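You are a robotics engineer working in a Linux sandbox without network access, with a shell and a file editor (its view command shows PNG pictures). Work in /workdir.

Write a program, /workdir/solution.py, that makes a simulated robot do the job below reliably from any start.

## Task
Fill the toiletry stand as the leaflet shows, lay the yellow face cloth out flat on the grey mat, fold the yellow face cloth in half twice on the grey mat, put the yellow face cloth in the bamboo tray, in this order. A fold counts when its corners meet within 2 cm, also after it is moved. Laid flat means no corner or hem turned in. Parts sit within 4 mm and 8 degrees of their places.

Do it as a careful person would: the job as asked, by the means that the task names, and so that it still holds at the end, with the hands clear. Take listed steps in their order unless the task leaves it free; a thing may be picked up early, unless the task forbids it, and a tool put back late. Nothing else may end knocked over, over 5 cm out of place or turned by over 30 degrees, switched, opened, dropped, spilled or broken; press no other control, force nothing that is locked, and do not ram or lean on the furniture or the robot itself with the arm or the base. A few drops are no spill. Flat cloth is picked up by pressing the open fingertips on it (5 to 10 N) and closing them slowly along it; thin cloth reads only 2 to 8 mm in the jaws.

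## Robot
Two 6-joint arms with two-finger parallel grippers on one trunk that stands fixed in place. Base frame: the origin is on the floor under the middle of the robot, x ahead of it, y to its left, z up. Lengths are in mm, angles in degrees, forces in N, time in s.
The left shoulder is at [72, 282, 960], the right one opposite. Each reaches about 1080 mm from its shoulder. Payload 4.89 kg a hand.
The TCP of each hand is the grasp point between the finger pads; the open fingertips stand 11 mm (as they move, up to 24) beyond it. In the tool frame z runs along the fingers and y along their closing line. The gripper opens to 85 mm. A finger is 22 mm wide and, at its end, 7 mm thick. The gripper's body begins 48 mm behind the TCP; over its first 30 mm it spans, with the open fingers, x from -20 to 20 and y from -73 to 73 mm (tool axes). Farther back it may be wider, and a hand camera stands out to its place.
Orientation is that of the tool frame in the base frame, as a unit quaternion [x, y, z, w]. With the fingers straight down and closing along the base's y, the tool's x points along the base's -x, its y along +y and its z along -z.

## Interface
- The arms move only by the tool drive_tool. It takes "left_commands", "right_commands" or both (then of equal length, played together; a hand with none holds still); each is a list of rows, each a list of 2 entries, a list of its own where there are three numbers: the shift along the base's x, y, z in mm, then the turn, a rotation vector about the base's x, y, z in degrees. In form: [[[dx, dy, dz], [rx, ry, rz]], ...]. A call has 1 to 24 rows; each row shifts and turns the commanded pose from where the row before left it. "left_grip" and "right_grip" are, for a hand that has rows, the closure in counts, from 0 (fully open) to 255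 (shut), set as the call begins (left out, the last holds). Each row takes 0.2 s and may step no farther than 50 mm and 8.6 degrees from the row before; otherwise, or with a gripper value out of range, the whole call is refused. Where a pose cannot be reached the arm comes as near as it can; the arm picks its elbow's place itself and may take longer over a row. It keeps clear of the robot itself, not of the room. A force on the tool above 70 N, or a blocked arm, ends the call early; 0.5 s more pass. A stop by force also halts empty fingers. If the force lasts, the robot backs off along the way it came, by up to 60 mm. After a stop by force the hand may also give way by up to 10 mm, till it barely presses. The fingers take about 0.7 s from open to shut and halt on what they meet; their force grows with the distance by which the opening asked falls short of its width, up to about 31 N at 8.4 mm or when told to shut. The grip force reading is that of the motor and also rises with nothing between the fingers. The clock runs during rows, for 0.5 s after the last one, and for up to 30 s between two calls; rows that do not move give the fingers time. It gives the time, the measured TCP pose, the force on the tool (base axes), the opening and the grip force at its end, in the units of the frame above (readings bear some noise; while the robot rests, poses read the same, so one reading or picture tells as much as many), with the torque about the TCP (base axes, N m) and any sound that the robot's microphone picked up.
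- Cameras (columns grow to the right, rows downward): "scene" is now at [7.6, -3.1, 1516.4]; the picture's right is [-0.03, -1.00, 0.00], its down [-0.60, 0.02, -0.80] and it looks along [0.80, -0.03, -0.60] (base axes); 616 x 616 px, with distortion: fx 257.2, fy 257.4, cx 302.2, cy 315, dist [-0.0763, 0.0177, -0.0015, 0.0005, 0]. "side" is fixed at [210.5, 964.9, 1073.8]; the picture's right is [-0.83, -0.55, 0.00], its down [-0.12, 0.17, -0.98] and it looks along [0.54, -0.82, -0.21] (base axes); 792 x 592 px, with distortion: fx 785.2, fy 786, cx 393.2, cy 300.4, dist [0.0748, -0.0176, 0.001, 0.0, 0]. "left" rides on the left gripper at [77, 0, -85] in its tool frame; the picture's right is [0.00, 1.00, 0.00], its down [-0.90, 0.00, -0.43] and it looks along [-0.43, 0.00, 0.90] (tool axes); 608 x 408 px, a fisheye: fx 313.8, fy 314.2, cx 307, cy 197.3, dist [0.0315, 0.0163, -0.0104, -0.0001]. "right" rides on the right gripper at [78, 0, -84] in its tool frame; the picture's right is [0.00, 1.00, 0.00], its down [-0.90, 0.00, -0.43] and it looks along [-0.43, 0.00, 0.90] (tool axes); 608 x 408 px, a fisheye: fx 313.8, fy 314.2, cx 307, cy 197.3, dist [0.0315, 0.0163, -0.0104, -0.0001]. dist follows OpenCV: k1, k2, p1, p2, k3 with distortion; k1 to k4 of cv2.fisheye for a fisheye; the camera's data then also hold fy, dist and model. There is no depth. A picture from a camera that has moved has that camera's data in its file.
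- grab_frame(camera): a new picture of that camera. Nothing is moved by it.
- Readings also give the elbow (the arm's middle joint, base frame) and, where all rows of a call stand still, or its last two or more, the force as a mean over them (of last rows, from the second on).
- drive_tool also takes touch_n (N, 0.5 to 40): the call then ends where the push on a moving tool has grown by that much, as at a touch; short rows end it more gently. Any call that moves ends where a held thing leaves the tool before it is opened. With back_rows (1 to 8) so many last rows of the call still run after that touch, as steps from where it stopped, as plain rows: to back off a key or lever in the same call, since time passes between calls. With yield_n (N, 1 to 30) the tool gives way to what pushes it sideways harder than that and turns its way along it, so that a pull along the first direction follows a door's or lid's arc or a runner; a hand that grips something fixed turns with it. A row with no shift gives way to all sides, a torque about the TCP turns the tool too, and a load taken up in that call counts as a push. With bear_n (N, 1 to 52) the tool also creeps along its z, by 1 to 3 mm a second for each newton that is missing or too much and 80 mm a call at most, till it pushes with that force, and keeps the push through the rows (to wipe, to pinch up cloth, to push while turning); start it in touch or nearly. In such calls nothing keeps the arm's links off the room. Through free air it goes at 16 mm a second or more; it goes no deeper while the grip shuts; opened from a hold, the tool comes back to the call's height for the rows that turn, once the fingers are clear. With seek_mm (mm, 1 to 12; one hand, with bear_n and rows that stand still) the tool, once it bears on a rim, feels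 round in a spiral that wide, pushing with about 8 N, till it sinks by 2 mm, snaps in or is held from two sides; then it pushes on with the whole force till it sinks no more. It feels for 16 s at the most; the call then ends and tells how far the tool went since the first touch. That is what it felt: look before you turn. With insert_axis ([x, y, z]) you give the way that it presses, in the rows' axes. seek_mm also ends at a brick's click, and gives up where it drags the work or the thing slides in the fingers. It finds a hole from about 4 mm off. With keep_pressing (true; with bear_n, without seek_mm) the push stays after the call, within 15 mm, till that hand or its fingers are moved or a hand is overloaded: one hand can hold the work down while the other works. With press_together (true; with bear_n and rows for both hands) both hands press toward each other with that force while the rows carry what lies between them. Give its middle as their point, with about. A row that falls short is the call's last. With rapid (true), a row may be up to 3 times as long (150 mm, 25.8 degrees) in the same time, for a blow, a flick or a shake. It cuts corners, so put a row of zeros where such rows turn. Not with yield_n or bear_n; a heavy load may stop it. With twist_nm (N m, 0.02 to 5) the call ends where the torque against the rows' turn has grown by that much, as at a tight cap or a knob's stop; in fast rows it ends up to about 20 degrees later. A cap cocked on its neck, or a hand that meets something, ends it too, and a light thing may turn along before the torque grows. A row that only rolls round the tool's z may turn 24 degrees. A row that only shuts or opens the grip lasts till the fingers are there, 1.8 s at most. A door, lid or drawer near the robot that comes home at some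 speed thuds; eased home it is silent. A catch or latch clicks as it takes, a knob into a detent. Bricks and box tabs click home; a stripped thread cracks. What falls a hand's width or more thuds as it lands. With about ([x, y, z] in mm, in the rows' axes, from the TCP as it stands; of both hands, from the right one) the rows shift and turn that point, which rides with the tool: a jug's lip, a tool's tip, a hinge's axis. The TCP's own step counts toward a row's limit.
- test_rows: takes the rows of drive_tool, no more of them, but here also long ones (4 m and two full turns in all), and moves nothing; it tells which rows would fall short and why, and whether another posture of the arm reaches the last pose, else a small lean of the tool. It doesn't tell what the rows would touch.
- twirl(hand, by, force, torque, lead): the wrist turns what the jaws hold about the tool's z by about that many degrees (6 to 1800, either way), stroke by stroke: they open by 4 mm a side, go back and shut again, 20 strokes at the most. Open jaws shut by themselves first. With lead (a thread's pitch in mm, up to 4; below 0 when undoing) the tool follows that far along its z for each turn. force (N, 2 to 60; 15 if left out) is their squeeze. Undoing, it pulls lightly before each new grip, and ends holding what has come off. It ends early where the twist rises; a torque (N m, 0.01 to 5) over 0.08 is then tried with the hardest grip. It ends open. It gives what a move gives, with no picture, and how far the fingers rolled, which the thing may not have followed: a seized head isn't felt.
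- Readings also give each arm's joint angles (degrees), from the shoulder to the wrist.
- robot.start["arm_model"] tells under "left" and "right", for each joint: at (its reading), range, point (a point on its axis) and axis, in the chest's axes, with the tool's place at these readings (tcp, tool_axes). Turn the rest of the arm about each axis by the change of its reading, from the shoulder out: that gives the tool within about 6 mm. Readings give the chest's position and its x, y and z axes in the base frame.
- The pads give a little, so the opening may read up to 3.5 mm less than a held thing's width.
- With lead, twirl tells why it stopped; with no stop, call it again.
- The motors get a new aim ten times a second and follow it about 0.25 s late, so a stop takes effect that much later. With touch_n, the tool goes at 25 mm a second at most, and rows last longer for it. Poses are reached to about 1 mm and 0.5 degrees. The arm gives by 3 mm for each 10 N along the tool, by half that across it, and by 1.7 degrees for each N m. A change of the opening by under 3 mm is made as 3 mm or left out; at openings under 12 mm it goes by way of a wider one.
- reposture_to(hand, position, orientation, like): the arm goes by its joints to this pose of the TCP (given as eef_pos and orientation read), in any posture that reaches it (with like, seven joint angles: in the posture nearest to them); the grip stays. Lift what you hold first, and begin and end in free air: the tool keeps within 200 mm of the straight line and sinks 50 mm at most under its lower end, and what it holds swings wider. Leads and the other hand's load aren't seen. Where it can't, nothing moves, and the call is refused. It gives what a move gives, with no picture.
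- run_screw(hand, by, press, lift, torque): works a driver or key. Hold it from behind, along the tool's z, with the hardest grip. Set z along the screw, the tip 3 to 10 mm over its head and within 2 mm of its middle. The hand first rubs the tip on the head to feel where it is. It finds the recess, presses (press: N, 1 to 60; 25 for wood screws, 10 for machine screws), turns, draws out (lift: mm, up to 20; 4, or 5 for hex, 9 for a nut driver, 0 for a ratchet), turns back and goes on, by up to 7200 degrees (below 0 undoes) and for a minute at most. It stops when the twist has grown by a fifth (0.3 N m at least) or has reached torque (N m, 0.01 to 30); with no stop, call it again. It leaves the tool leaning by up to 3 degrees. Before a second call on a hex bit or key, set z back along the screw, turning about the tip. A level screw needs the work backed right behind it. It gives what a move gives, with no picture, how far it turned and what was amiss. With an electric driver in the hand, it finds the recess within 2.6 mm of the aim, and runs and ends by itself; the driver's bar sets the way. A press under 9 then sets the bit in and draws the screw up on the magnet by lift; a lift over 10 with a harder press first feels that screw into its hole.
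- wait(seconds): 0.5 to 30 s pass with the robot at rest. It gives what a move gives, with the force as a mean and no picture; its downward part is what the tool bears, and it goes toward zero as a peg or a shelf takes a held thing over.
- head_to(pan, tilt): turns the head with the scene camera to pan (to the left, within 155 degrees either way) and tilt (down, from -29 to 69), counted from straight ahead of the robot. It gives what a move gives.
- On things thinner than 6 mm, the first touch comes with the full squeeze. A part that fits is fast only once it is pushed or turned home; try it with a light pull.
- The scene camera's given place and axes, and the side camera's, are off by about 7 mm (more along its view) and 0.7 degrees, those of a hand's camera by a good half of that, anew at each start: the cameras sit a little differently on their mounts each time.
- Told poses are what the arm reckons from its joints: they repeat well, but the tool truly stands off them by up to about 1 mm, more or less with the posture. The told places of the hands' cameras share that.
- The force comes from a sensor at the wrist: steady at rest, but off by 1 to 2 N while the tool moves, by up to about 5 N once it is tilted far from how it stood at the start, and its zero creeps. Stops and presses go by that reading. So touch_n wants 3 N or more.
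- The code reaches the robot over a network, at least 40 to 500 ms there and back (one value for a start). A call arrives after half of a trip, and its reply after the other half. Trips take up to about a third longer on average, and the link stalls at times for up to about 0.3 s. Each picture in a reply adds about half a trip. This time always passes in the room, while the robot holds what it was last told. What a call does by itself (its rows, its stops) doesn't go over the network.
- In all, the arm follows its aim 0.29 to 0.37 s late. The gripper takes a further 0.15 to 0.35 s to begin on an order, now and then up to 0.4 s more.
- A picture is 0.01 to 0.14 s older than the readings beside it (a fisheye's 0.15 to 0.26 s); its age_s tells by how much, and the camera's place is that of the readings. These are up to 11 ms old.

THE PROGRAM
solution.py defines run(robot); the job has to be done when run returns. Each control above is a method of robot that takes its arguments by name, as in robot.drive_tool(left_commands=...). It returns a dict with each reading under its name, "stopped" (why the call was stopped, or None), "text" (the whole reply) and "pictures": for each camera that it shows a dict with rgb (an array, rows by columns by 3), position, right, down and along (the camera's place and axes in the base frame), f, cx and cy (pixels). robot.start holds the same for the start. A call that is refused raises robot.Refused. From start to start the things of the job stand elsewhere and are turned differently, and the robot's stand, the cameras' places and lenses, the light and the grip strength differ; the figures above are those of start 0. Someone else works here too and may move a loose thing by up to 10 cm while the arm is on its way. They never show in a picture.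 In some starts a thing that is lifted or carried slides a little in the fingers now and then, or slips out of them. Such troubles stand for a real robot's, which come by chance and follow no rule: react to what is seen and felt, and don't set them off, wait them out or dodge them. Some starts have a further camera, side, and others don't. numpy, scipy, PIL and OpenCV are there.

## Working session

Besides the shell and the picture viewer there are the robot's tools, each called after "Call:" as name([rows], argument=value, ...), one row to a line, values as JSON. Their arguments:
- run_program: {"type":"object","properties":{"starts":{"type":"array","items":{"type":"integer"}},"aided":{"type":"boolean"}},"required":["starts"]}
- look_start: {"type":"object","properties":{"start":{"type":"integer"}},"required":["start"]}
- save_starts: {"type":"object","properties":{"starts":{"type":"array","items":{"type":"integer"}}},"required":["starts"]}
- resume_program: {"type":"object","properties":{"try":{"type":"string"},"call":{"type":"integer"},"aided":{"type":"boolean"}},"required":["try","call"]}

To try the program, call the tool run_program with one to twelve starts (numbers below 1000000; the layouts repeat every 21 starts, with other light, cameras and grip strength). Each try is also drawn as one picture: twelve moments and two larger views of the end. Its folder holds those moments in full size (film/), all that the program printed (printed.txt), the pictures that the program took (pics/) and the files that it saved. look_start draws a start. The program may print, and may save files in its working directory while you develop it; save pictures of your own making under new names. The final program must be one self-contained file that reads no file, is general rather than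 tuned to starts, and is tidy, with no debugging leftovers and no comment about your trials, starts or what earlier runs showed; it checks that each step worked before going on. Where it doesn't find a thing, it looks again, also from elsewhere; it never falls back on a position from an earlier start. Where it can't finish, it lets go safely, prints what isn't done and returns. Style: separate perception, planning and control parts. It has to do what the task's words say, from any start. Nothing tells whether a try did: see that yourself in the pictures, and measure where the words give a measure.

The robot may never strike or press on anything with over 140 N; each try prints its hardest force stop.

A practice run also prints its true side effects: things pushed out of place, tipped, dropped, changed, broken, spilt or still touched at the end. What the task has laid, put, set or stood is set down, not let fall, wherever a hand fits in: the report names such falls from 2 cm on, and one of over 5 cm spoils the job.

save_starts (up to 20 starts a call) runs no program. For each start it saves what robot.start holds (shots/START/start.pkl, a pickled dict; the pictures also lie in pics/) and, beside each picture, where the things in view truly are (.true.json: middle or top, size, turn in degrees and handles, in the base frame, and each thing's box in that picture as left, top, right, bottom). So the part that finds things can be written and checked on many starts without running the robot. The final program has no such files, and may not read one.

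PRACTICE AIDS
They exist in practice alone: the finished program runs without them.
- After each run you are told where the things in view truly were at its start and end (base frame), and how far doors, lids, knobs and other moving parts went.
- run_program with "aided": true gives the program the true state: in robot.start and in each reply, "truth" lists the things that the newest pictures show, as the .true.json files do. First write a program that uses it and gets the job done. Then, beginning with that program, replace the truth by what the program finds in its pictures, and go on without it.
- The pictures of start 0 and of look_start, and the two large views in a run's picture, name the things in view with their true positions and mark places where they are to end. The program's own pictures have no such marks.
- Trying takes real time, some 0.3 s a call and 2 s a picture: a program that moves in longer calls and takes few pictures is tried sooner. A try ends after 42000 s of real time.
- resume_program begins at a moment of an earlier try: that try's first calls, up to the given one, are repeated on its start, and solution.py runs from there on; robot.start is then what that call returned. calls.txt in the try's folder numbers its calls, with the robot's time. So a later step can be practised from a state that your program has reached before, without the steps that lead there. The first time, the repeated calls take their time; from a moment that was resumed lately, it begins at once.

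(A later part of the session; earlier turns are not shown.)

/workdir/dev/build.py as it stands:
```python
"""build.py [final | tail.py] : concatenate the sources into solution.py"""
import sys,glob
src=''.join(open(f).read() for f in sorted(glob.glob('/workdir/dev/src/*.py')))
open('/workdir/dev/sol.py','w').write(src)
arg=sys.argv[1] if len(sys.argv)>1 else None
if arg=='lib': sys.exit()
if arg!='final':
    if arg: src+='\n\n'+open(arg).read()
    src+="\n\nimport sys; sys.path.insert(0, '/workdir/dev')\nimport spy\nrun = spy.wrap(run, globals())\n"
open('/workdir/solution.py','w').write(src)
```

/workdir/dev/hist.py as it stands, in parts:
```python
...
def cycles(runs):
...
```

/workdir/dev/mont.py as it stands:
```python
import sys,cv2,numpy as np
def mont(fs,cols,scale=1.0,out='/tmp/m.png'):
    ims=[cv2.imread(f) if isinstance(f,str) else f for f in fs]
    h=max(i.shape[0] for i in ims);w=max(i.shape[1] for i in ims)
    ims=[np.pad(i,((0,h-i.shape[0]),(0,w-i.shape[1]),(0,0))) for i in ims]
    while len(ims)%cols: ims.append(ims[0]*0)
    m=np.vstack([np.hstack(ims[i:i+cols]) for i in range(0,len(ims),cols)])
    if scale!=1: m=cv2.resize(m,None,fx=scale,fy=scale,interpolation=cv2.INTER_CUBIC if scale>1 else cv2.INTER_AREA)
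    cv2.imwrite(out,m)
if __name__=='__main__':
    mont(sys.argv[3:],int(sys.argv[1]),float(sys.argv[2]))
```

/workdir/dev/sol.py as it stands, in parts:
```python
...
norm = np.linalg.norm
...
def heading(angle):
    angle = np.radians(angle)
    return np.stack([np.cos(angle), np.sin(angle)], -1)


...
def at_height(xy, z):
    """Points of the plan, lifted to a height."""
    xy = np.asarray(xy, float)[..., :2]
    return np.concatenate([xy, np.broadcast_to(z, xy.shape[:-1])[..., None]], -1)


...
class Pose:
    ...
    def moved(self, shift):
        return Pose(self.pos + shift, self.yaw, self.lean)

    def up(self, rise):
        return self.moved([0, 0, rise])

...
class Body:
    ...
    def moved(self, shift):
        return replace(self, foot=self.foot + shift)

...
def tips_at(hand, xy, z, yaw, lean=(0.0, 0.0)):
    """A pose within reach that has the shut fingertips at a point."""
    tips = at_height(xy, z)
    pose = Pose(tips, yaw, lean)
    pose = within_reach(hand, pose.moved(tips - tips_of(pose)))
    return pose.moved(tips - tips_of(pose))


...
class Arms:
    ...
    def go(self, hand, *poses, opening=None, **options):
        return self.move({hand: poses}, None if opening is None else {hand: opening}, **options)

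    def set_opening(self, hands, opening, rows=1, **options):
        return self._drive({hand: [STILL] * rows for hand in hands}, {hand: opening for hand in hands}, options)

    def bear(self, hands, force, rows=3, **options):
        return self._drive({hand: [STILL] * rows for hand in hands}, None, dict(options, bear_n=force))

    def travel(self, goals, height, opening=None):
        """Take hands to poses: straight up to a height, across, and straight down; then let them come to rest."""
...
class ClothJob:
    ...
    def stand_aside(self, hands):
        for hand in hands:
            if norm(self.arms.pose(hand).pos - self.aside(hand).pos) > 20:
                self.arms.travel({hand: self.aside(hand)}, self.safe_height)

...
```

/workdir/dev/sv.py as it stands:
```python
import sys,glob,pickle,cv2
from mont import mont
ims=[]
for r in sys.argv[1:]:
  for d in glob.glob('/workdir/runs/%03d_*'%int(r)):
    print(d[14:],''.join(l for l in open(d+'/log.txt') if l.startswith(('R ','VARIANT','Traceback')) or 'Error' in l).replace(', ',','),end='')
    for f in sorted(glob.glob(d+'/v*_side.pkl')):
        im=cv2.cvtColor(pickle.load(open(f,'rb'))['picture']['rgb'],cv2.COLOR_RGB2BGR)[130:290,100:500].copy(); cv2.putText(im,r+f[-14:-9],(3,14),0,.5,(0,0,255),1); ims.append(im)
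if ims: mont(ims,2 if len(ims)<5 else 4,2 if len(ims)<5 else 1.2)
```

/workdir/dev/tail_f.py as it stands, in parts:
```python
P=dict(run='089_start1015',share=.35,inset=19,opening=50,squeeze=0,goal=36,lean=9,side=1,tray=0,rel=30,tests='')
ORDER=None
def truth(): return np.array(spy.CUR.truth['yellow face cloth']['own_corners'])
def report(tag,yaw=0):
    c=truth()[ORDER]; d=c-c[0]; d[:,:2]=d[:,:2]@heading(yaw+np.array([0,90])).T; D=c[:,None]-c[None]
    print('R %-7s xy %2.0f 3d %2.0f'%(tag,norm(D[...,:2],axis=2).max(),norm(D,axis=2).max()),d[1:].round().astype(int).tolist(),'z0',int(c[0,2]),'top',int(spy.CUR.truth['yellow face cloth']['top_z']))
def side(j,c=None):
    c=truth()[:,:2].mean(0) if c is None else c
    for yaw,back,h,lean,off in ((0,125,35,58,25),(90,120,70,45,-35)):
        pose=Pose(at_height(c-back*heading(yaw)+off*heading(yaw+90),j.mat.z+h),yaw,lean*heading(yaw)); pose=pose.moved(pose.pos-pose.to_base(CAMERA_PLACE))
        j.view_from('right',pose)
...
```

View /tmp/m.png

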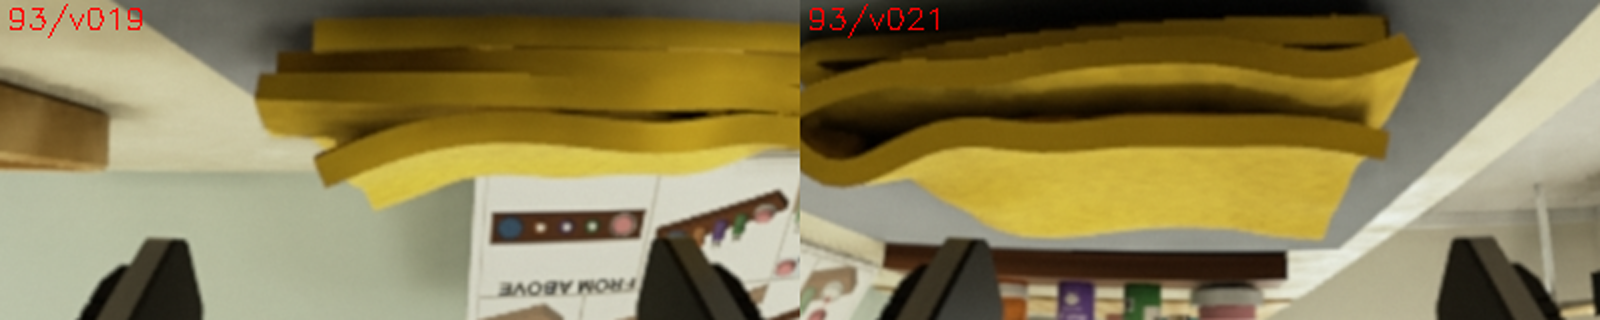

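```bash
cd /workdir/dev; python3 - <<'E'
import hist,numpy as np
np.set_printoptions(precision=1,suppress=True,linewidth=200)
K=list(hist.cycles([70,71,89]))
for name,sel in (('up',lambda k:k['flat'][3,2]>=753),('down',lambda k:k['flat'][3,2]<753)):
  for s in('fold2','tray'):
    C=np.array([k[s] for k in K if sel(k) and s in k]); D=C[:,:,None]-C[:,None]
    print(name,s,'xy',np.sort(np.linalg.norm(D[...,:2],axis=3).max((1,2))).round().astype(int).tolist(),'\n   3d',np.sort(np.linalg.norm(D,axis=3).max((1,2))).round().astype(int).tolist())
E
cat > extra.py <<'E'
def extra(j,cloth):
    a=j.arms; m=j.mat
    for force,close,dx,inset in P['tests']:
        top=truth()[ORDER][3]; o=P.get('o',40); way=np.array([0,1.])
        pose=tips_at('right',top[:2]+[dx,inset+o/2+3.5],m.z+24,0)
        j.stand_aside(['left']); a.travel({'right':pose.up(40)},j.safe_height,o)
        a.go('right',pose.up(-4),step=4,touch_n=3); a.bear(['right'],force); z=a.pose('right').pos[2]
        ops=np.linspace(o,close,4)
        for op in ops[1:]: a.go('right',a.pose('right').moved(at_height(way*(o-close)/6,0)),opening=op,settle=1,bear_n=force)
        report('closed'); side2(j)
        if P.get('back',1):
            for op in ops[-2::-1]: a.go('right',a.pose('right').moved(at_height(-way*(o-close)/6,0)),opening=op,settle=1,bear_n=force)
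        else:
            a.go('right',a.pose('right').up(8),step=4); a.set_opening(['right'],o)
        a.go('right',a.pose('right').up(50),step=10); side(j); report('f%d c%d'%(force,close))
def side2(j): pass
E
echo "side=0,tests=[(3,12,20,5),(3,4,20,5)]" > queue.txt
```

```text
up fold2 xy [9, 10, 10, 10, 11, 11, 11, 12, 13, 14, 15, 16, 16, 16, 20, 26] 
   3d [16, 17, 17, 18, 18, 18, 18, 19, 19, 20, 21, 22, 22, 23, 26, 30]
up tray xy [12, 12, 13, 15, 16, 17, 17, 18, 18, 18, 19, 19, 20, 20, 20] 
   3d [18, 19, 20, 20, 20, 21, 21, 21, 21, 22, 22, 23, 23, 24, 24]
down fold2 xy [10, 10, 10, 10, 10, 10, 10, 11, 11, 11, 11, 11, 11, 11, 12, 12, 12, 12, 12, 12, 12, 12, 13, 13, 13, 13, 13, 13, 13, 13, 13, 13, 13, 13, 13, 14, 14, 14, 14, 15, 16, 16, 16, 18, 18] 
   3d [18, 18, 18, 19, 19, 19, 19, 19, 19, 20, 20, 20, 20, 21, 21, 21, 22, 22, 22, 23, 23, 23, 23, 23, 24, 24, 24, 24, 24, 24, 24, 24, 24, 24, 24, 25, 25, 25, 25, 25, 26, 27, 27, 27, 28]
down tray xy [11, 11, 12, 13, 13, 13, 13, 14, 14, 14, 14, 15, 15, 15, 15, 15, 15, 16, 16, 16, 16, 16, 17, 17, 17, 17, 17, 17, 17, 18, 18, 18, 19, 20, 21, 21, 45] 
   3d [17, 19, 19, 19, 20, 21, 21, 21, 21, 21, 21, 22, 22, 22, 22, 22, 22, 23, 23, 23, 23, 23, 23, 23, 24, 24, 24, 25, 26, 26, 27, 27, 28, 29, 29, 30, 51]
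```

Call:
resume_program(try="089_start1015", call=245, aided=true)

```text
start 1015: the program ran to its end; ended at 569 s after 46 calls; force stops 0; side effects: none; picture: runs/094_start1015/film.png
truly, at the start (base frame, mm): toiletry stand middle [804.0, 232.0, 751.0], turned -90.0 degrees; footed soap dish middle [676.0, 327.0, 756.0], turned -68.0 degrees; shampoo bottle middle [663.0, 450.0, 782.0], turned -62.0 degrees; shower gel bottle middle [953.0, 510.0, 782.0], turned 20.0 degrees; lotion bottle middle [804.0, 388.0, 782.0], turned 113.0 degrees; tooth mug middle [955.0, 427.0, 777.0], turned -175.0 degrees; round guest soap middle [981.0, 315.0, 750.0], turned 171.0 degrees; yellow face cloth middle [974.0, -349.0, 759.0], its own corners [[1036.0, -261.0, 743.0], [1017.0, -404.0, 743.0], [976.0, -454.0, 743.0], [857.0, -269.0, 748.0]], 35% lying open; grey mat top [785.0, 0.0, 743.0], turned -90.0 degrees; bamboo tray top [713.0, -356.0, 746.0], turned -87.0 degrees; bamboo tray middle [713.0, -356.0, 753.0], turned -87.0 degrees
truly, at the end (base frame, mm): toiletry stand middle [805.0, 232.0, 751.0], turned -90.0 degrees; footed soap dish middle [690.0, 232.0, 762.0], turned -47.0 degrees; shampoo bottle middle [756.0, 232.0, 788.0], turned -79.0 degrees; shower gel bottle middle [809.0, 232.0, 788.0], turned 1.0 degrees; lotion bottle middle [865.0, 232.0, 788.0], turned 102.0 degrees; tooth mug middle [926.0, 232.0, 783.0], turned -144.0 degrees; round guest soap middle [690.0, 233.0, 782.0], turned 131.0 degrees; yellow face cloth middle [725.0, -81.0, 755.0], its own corners [[661.0, -139.0, 764.0], [660.0, -158.0, 755.0], [665.0, -154.0, 751.0], [662.0, -147.0, 746.0]], 27% lying open; grey mat top [785.0, 0.0,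 743.0], turned -90.0 degrees; bamboo tray top [713.0, -356.0, 746.0], turned -87.0 degrees; bamboo tray middle [713.0, -356.0, 753.0], turned -87.0 degrees
```

```bash
cd /workdir/dev; python3 sv.py 94; grep "extra t" ../runs/094*/log.txt | cut -c1-120 | head -12
```

```text
094_start1015 VARIANT {'side': 0,'tests': [(3,12,20,5),(3,4,20,5)]}
R fold2   xy 13 3d 27 [[4,-8,5],[-1,-11,10],[3,1,27]] z0 746 top 777
R closed  xy 36 3d 36 [[3,-7,5],[-1,-9,10],[4,27,13]] z0 746 top 776
R f3 c12  xy 15 3d 21 [[3,-8,5],[-2,-11,9],[1,4,21]] z0 746 top 777
R closed  xy 53 3d 53 [[3,-7,5],[-3,-9,9],[1,44,10]] z0 746 top 776
R f3 c4   xy 19 3d 21 [[3,-7,5],[-2,-11,9],[-1,8,18]] z0 746 top 777
[19] extra t=518 R[ 683.1 -115.6  830. ] y-0 l[0 0] F[1 0 0] w39.6 g0
[20] extra t=520 R[ 683.  -115.2  785.7] y-0 l[0 0] F[0 0 1] w39.6 g0 touch_n=3
[21] extra t=522 R[ 683.  -115.2  784. ] y-0 l[0 0] F[0 0 2] w39.6 g0 bear_n=3
[22] extra t=523 R[ 682.3 -111.1  784. ] y0 l[0 0] F[ 0 -1  2] w29.9 g1 bear_n=3
[23] extra t=524 R[ 683.  -106.3  783.8] y0 l[0 0] F[ 0 -2  3] w20.0 g1 bear_n=3
[24] extra t=526 R[ 682.3 -101.7  784.1] y0 l[0 0] F[ 0 -1  3] w10.3 g1 bear_n=3
[25] extra t=528 R[ 682.7 -105.9  783.8] y0 l[0 0] F[0 1 2] w21.6 g0 bear_n=3
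[26] extra t=529 R[ 683.1 -110.9  783.5] y0 l[0 0] F[0 0 2] w30.4 g0 bear_n=3
[27] extra t=530 R[ 682.4 -114.6  782.8] y0 l[0 0] F[0 1 2] w40.5 g0 bear_n=3
[28] extra t=532 R[ 683.3 -115.6  832.4] y0 l[0 0] F[0 0 0] w40.5 g0
[33] extra t=546 R[ 682.7 -113.3  829.8] y-0 l[0 0] F[0 0 0] w40.5 g0
[34] extra t=549 R[ 681.9 -113.2  786.2] y-0 l[0 0] F[0 0 1] w40.5 g0 touch_n=3
```

View /tmp/m.png

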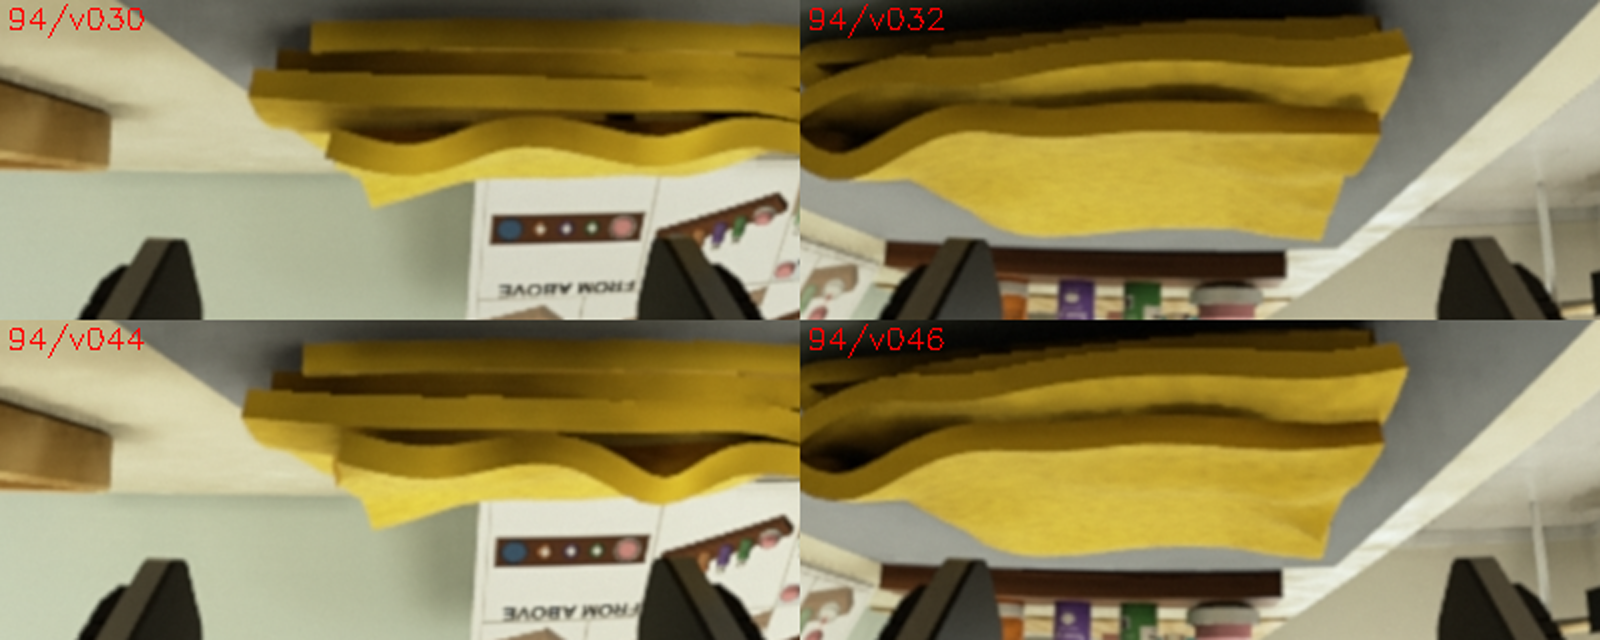

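```bash
cd /workdir/dev; cat > extra.py <<'E'
def smooth(j,force=3,close=4,dx=20,inset=5,o=40,pull=6,yaw=None,z=None,see=1):
    a=j.arms; m=j.mat; z=z or m.z; yaw=yaw or 0
    top=truth()[ORDER][3]; way=heading(yaw+90)
    pose=tips_at('right',top[:2]+dx*heading(yaw)+(inset+o/2+3.5)*way,z+21,yaw)
    j.stand_aside(['left']); a.travel({'right':pose.up(40)},j.safe_height,o)
    a.go('right',pose.up(-4),step=4,touch_n=3); a.bear(['right'],force)
    ops=np.linspace(o,close,4)
    if close<o:
        for op in ops[1:]: a.go('right',a.pose('right').moved(at_height(way*(o-close)/6,0)),opening=op,settle=1,bear_n=force)
        report('closed',yaw)
        for op in ops[-2::-1]: a.go('right',a.pose('right').moved(at_height(-way*(o-close)/6,0)),opening=op,settle=1,bear_n=force)
        report('opened',yaw)
    if pull: a.go('right',a.pose('right').moved(at_height(-way*pull,0)),step=2,settle=1,bear_n=force); report('pulled',yaw)
    a.go('right',a.pose('right').up(50),step=10)
    report('done',yaw)
    if see: side(j)
def extra(j,cloth):
    for t in P['tests']: smooth(j,**t)
E
echo "side=0,tests=[dict(close=4,pull=8)],tray=1" > queue.txt
```

```text
(no output)
```

Call:
resume_program(try="089_start1015", call=245, aided=true)

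```text
start 1015: the program ran to its end; ended at 644 s after 76 calls; force stops 0; side effects: none; picture: runs/095_start1015/film.png
truly, at the start (base frame, mm): toiletry stand middle [804.0, 232.0, 751.0], turned -90.0 degrees; footed soap dish middle [676.0, 327.0, 756.0], turned -68.0 degrees; shampoo bottle middle [663.0, 450.0, 782.0], turned -62.0 degrees; shower gel bottle middle [953.0, 510.0, 782.0], turned 20.0 degrees; lotion bottle middle [804.0, 388.0, 782.0], turned 113.0 degrees; tooth mug middle [955.0, 427.0, 777.0], turned -175.0 degrees; round guest soap middle [981.0, 315.0, 750.0], turned 171.0 degrees; yellow face cloth middle [974.0, -349.0, 759.0], its own corners [[1036.0, -261.0, 743.0], [1017.0, -404.0, 743.0], [976.0, -454.0, 743.0], [857.0, -269.0, 748.0]], 35% lying open; grey mat top [785.0, 0.0, 743.0], turned -90.0 degrees; bamboo tray top [713.0, -356.0, 746.0], turned -87.0 degrees; bamboo tray middle [713.0, -356.0, 753.0], turned -87.0 degrees
truly, at the end (base frame, mm): toiletry stand middle [805.0, 232.0, 751.0], turned -90.0 degrees; footed soap dish middle [690.0, 232.0, 762.0], turned -47.0 degrees; shampoo bottle middle [756.0, 232.0, 788.0], turned -79.0 degrees; shower gel bottle middle [809.0, 232.0, 788.0], turned 1.0 degrees; lotion bottle middle [865.0, 232.0, 788.0], turned 102.0 degrees; tooth mug middle [926.0, 232.0, 783.0], turned -144.0 degrees; round guest soap middle [690.0, 233.0, 782.0], turned 131.0 degrees; yellow face cloth middle [713.0, -352.0, 760.0], its own corners [[649.0, -421.0, 769.0], [654.0, -432.0, 759.0], [662.0, -432.0, 754.0], [659.0, -423.0, 749.0]], 27% lying open; grey mat top [785.0, 0.0, 743.0], turned -90.0 degrees; bamboo tray top [713.0, -356.0, 746.0],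 turned -87.0 degrees; bamboo tray middle [713.0, -356.0, 753.0], turned -87.0 degrees
```

```bash
cd /workdir/dev; python3 sv.py 95
```

```text
095_start1015 VARIANT {'side': 0,'tests': [{'close': 4,'pull': 8}],'tray': 1}
R fold2   xy 11 3d 26 [[4,-8,5],[0,-11,10],[5,-1,25]] z0 746 top 778
R closed  xy 46 3d 46 [[3,-8,5],[0,-11,10],[5,35,13]] z0 746 top 779
R opened  xy 15 3d 17 [[4,-8,3],[0,-12,9],[-1,3,15]] z0 745 top 775
R pulled  xy 12 3d 15 [[4,-8,3],[1,-12,8],[-1,-4,14]] z0 745 top 777
R done    xy 12 3d 23 [[4,-8,5],[1,-12,10],[0,-5,22]] z0 746 top 777
R tray    xy 17 3d 23 [[3,-9,5],[-5,-9,10],[-10,3,20]] z0 749 top 793
```

View /tmp/m.png

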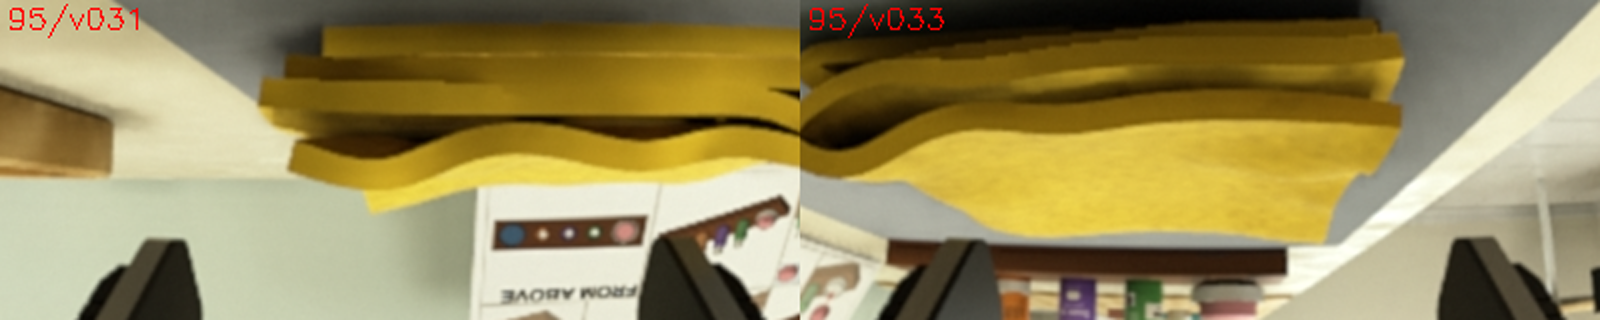

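```bash
cd /workdir/dev; printf "side=0,tests=[dict(close=6,pull=6,o=62,inset=3,dx=14)]\nside=0,tests=[dict(close=6,pull=6,o=80,inset=3,dx=14)]\n" > queue.txt
```

```text
(no output)
```

Call:
resume_program(try="089_start1015", call=245, aided=true)

```text
start 1015: the program ran to its end; ended at 544 s after 33 calls; force stops 0; side effects: none; picture: runs/096_start1015/film.png
truly, at the start (base frame, mm): toiletry stand middle [804.0, 232.0, 751.0], turned -90.0 degrees; footed soap dish middle [676.0, 327.0, 756.0], turned -68.0 degrees; shampoo bottle middle [663.0, 450.0, 782.0], turned -62.0 degrees; shower gel bottle middle [953.0, 510.0, 782.0], turned 20.0 degrees; lotion bottle middle [804.0, 388.0, 782.0], turned 113.0 degrees; tooth mug middle [955.0, 427.0, 777.0], turned -175.0 degrees; round guest soap middle [981.0, 315.0, 750.0], turned 171.0 degrees; yellow face cloth middle [974.0, -349.0, 759.0], its own corners [[1036.0, -261.0, 743.0], [1017.0, -404.0, 743.0], [976.0, -454.0, 743.0], [857.0, -269.0, 748.0]], 35% lying open; grey mat top [785.0, 0.0, 743.0], turned -90.0 degrees; bamboo tray top [713.0, -356.0, 746.0], turned -87.0 degrees; bamboo tray middle [713.0, -356.0, 753.0], turned -87.0 degrees
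truly, at the end (base frame, mm): toiletry stand middle [805.0, 232.0, 751.0], turned -90.0 degrees; footed soap dish middle [690.0, 232.0, 762.0], turned -47.0 degrees; shampoo bottle middle [756.0, 232.0, 788.0], turned -79.0 degrees; shower gel bottle middle [809.0, 232.0, 788.0], turned 1.0 degrees; lotion bottle middle [865.0, 232.0, 788.0], turned 102.0 degrees; tooth mug middle [926.0, 232.0, 783.0], turned -144.0 degrees; round guest soap middle [690.0, 233.0, 782.0], turned 131.0 degrees; yellow face cloth middle [725.0, -77.0, 756.0], its own corners [[662.0, -137.0, 766.0], [656.0, -143.0, 750.0], [660.0, -125.0, 752.0], [661.0, -141.0, 746.0]], 26% lying open; grey mat top [785.0, 0.0, 743.0], turned -90.0 degrees; bamboo tray top [713.0, -356.0, 746.0], turned -87.0 degrees; bamboo tray middle [713.0, -356.0, 753.0], turned -87.0 degrees
```

Call:
resume_program(try="089_start1015", call=245, aided=true)

```text
start 1015: the program ran to its end; ended at 541 s after 33 calls; force stops 0; side effects: none; picture: runs/097_start1015/film.png
truly, at the start (base frame, mm): toiletry stand middle [804.0, 232.0, 751.0], turned -90.0 degrees; footed soap dish middle [676.0, 327.0, 756.0], turned -68.0 degrees; shampoo bottle middle [663.0, 450.0, 782.0], turned -62.0 degrees; shower gel bottle middle [953.0, 510.0, 782.0], turned 20.0 degrees; lotion bottle middle [804.0, 388.0, 782.0], turned 113.0 degrees; tooth mug middle [955.0, 427.0, 777.0], turned -175.0 degrees; round guest soap middle [981.0, 315.0, 750.0], turned 171.0 degrees; yellow face cloth middle [974.0, -349.0, 759.0], its own corners [[1036.0, -261.0, 743.0], [1017.0, -404.0, 743.0], [976.0, -454.0, 743.0], [857.0, -269.0, 748.0]], 35% lying open; grey mat top [785.0, 0.0,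 743.0], turned -90.0 degrees; bamboo tray top [713.0, -356.0, 746.0], turned -87.0 degrees; bamboo tray middle [713.0, -356.0, 753.0], turned -87.0 degrees
truly, at the end (base frame, mm): toiletry stand middle [805.0, 232.0, 751.0], turned -90.0 degrees; footed soap dish middle [690.0, 232.0, 762.0], turned -47.0 degrees; shampoo bottle middle [756.0, 232.0, 788.0], turned -79.0 degrees; shower gel bottle middle [809.0, 232.0, 788.0], turned 1.0 degrees; lotion bottle middle [865.0, 232.0, 788.0], turned 102.0 degrees; tooth mug middle [926.0, 232.0, 783.0], turned -144.0 degrees; round guest soap middle [690.0, 233.0, 782.0], turned 131.0 degrees; yellow face cloth middle [724.0, -71.0, 757.0], its own corners [[662.0, -133.0, 762.0], [655.0, -118.0, 757.0], [661.0, -114.0, 752.0], [659.0, -133.0, 746.0]], 25% lying open; grey mat top [785.0, 0.0, 743.0], turned -90.0 degrees; bamboo tray top [713.0, -356.0, 746.0], turned -87.0 degrees; bamboo tray middle [713.0, -356.0, 753.0], turned -87.0 degrees
```

```bash
cd /workdir/dev; python3 sv.py 96 97
```

```text
096_start1015 VARIANT {'side': 0,'tests': [{'close': 6,'pull': 6,'o': 62,'inset': 3,'dx': 14}]}
R fold2   xy 13 3d 28 [[4,-8,5],[-1,-10,10],[3,2,28]] z0 746 top 778
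R closed  xy 35 3d 37 [[1,16,5],[-4,19,10],[2,35,11]] z0 746 top 781
R opened  xy 19 3d 19 [[1,15,6],[-5,-3,4],[2,2,16]] z0 746 top 777
R pulled  xy 19 3d 19 [[0,16,6],[-5,-2,4],[2,2,18]] z0 746 top 778
R done    xy 18 3d 20 [[-1,16,6],[-5,-2,4],[1,4,20]] z0 746 top 783
097_start1015 VARIANT {'side': 0,'tests': [{'close': 6,'pull': 6,'o': 80,'inset': 3,'dx': 14}]}
R fold2   xy 11 3d 25 [[4,-8,5],[-1,-10,10],[3,0,25]] z0 746 top 777
R closed  xy 39 3d 41 [[2,20,8],[-2,21,13],[3,39,13]] z0 746 top 787
R opened  xy 19 3d 21 [[2,19,6],[-3,16,11],[3,1,17]] z0 746 top 786
R pulled  xy 19 3d 21 [[2,19,6],[-3,16,11],[3,1,17]] z0 746 top 786
R done    xy 19 3d 21 [[2,19,6],[-4,15,11],[3,0,16]] z0 746 top 785
```

View /tmp/m.png

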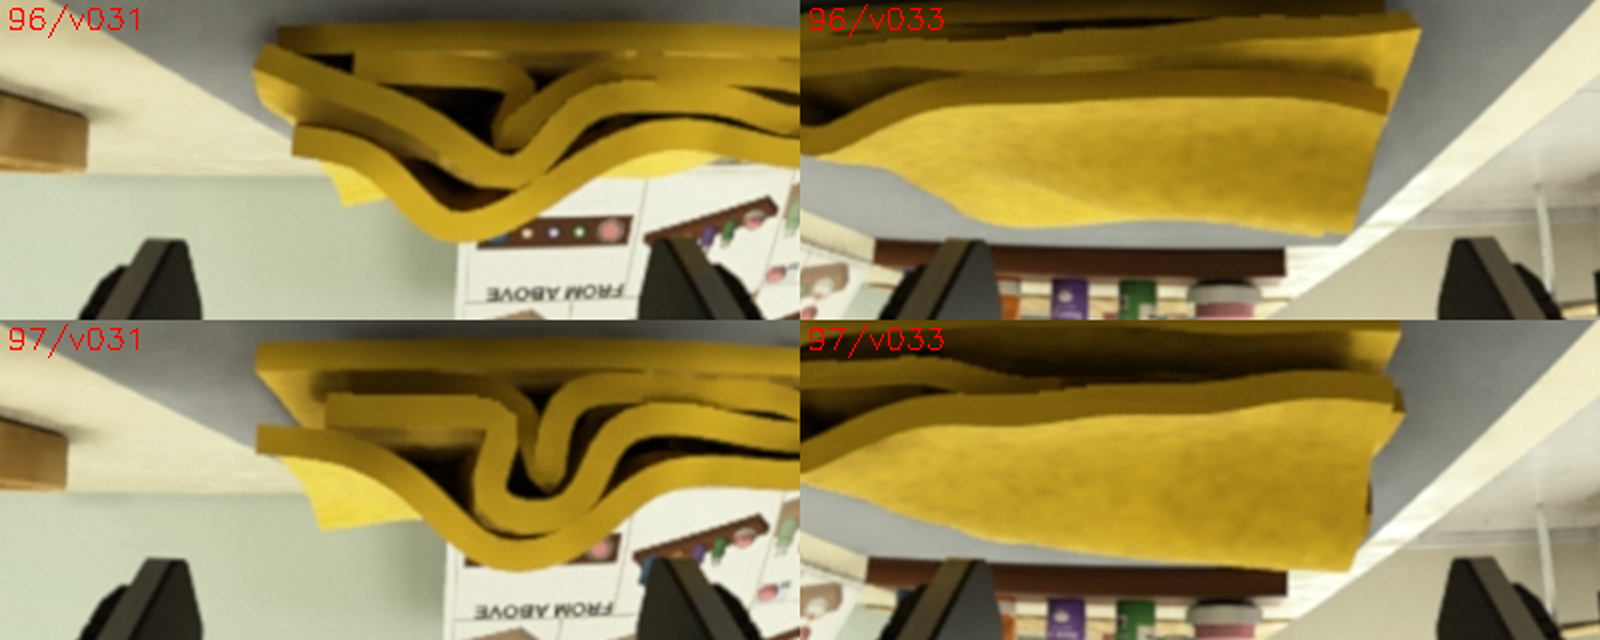

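```bash
cd /workdir/dev; diff -r src src_bak9 && echo same; python3 build.py final; wc -l /workdir/solution.py; awk 'length>123' /workdir/solution.py | head; python3 -c "import ast;ast.parse(open('/workdir/solution.py').read())"; ls /workdir/runs | tail -5
```

```text
same
2112 /workdir/solution.py
093_start1015
094_start1015
095_start1015
096_start1015
097_start1015
```

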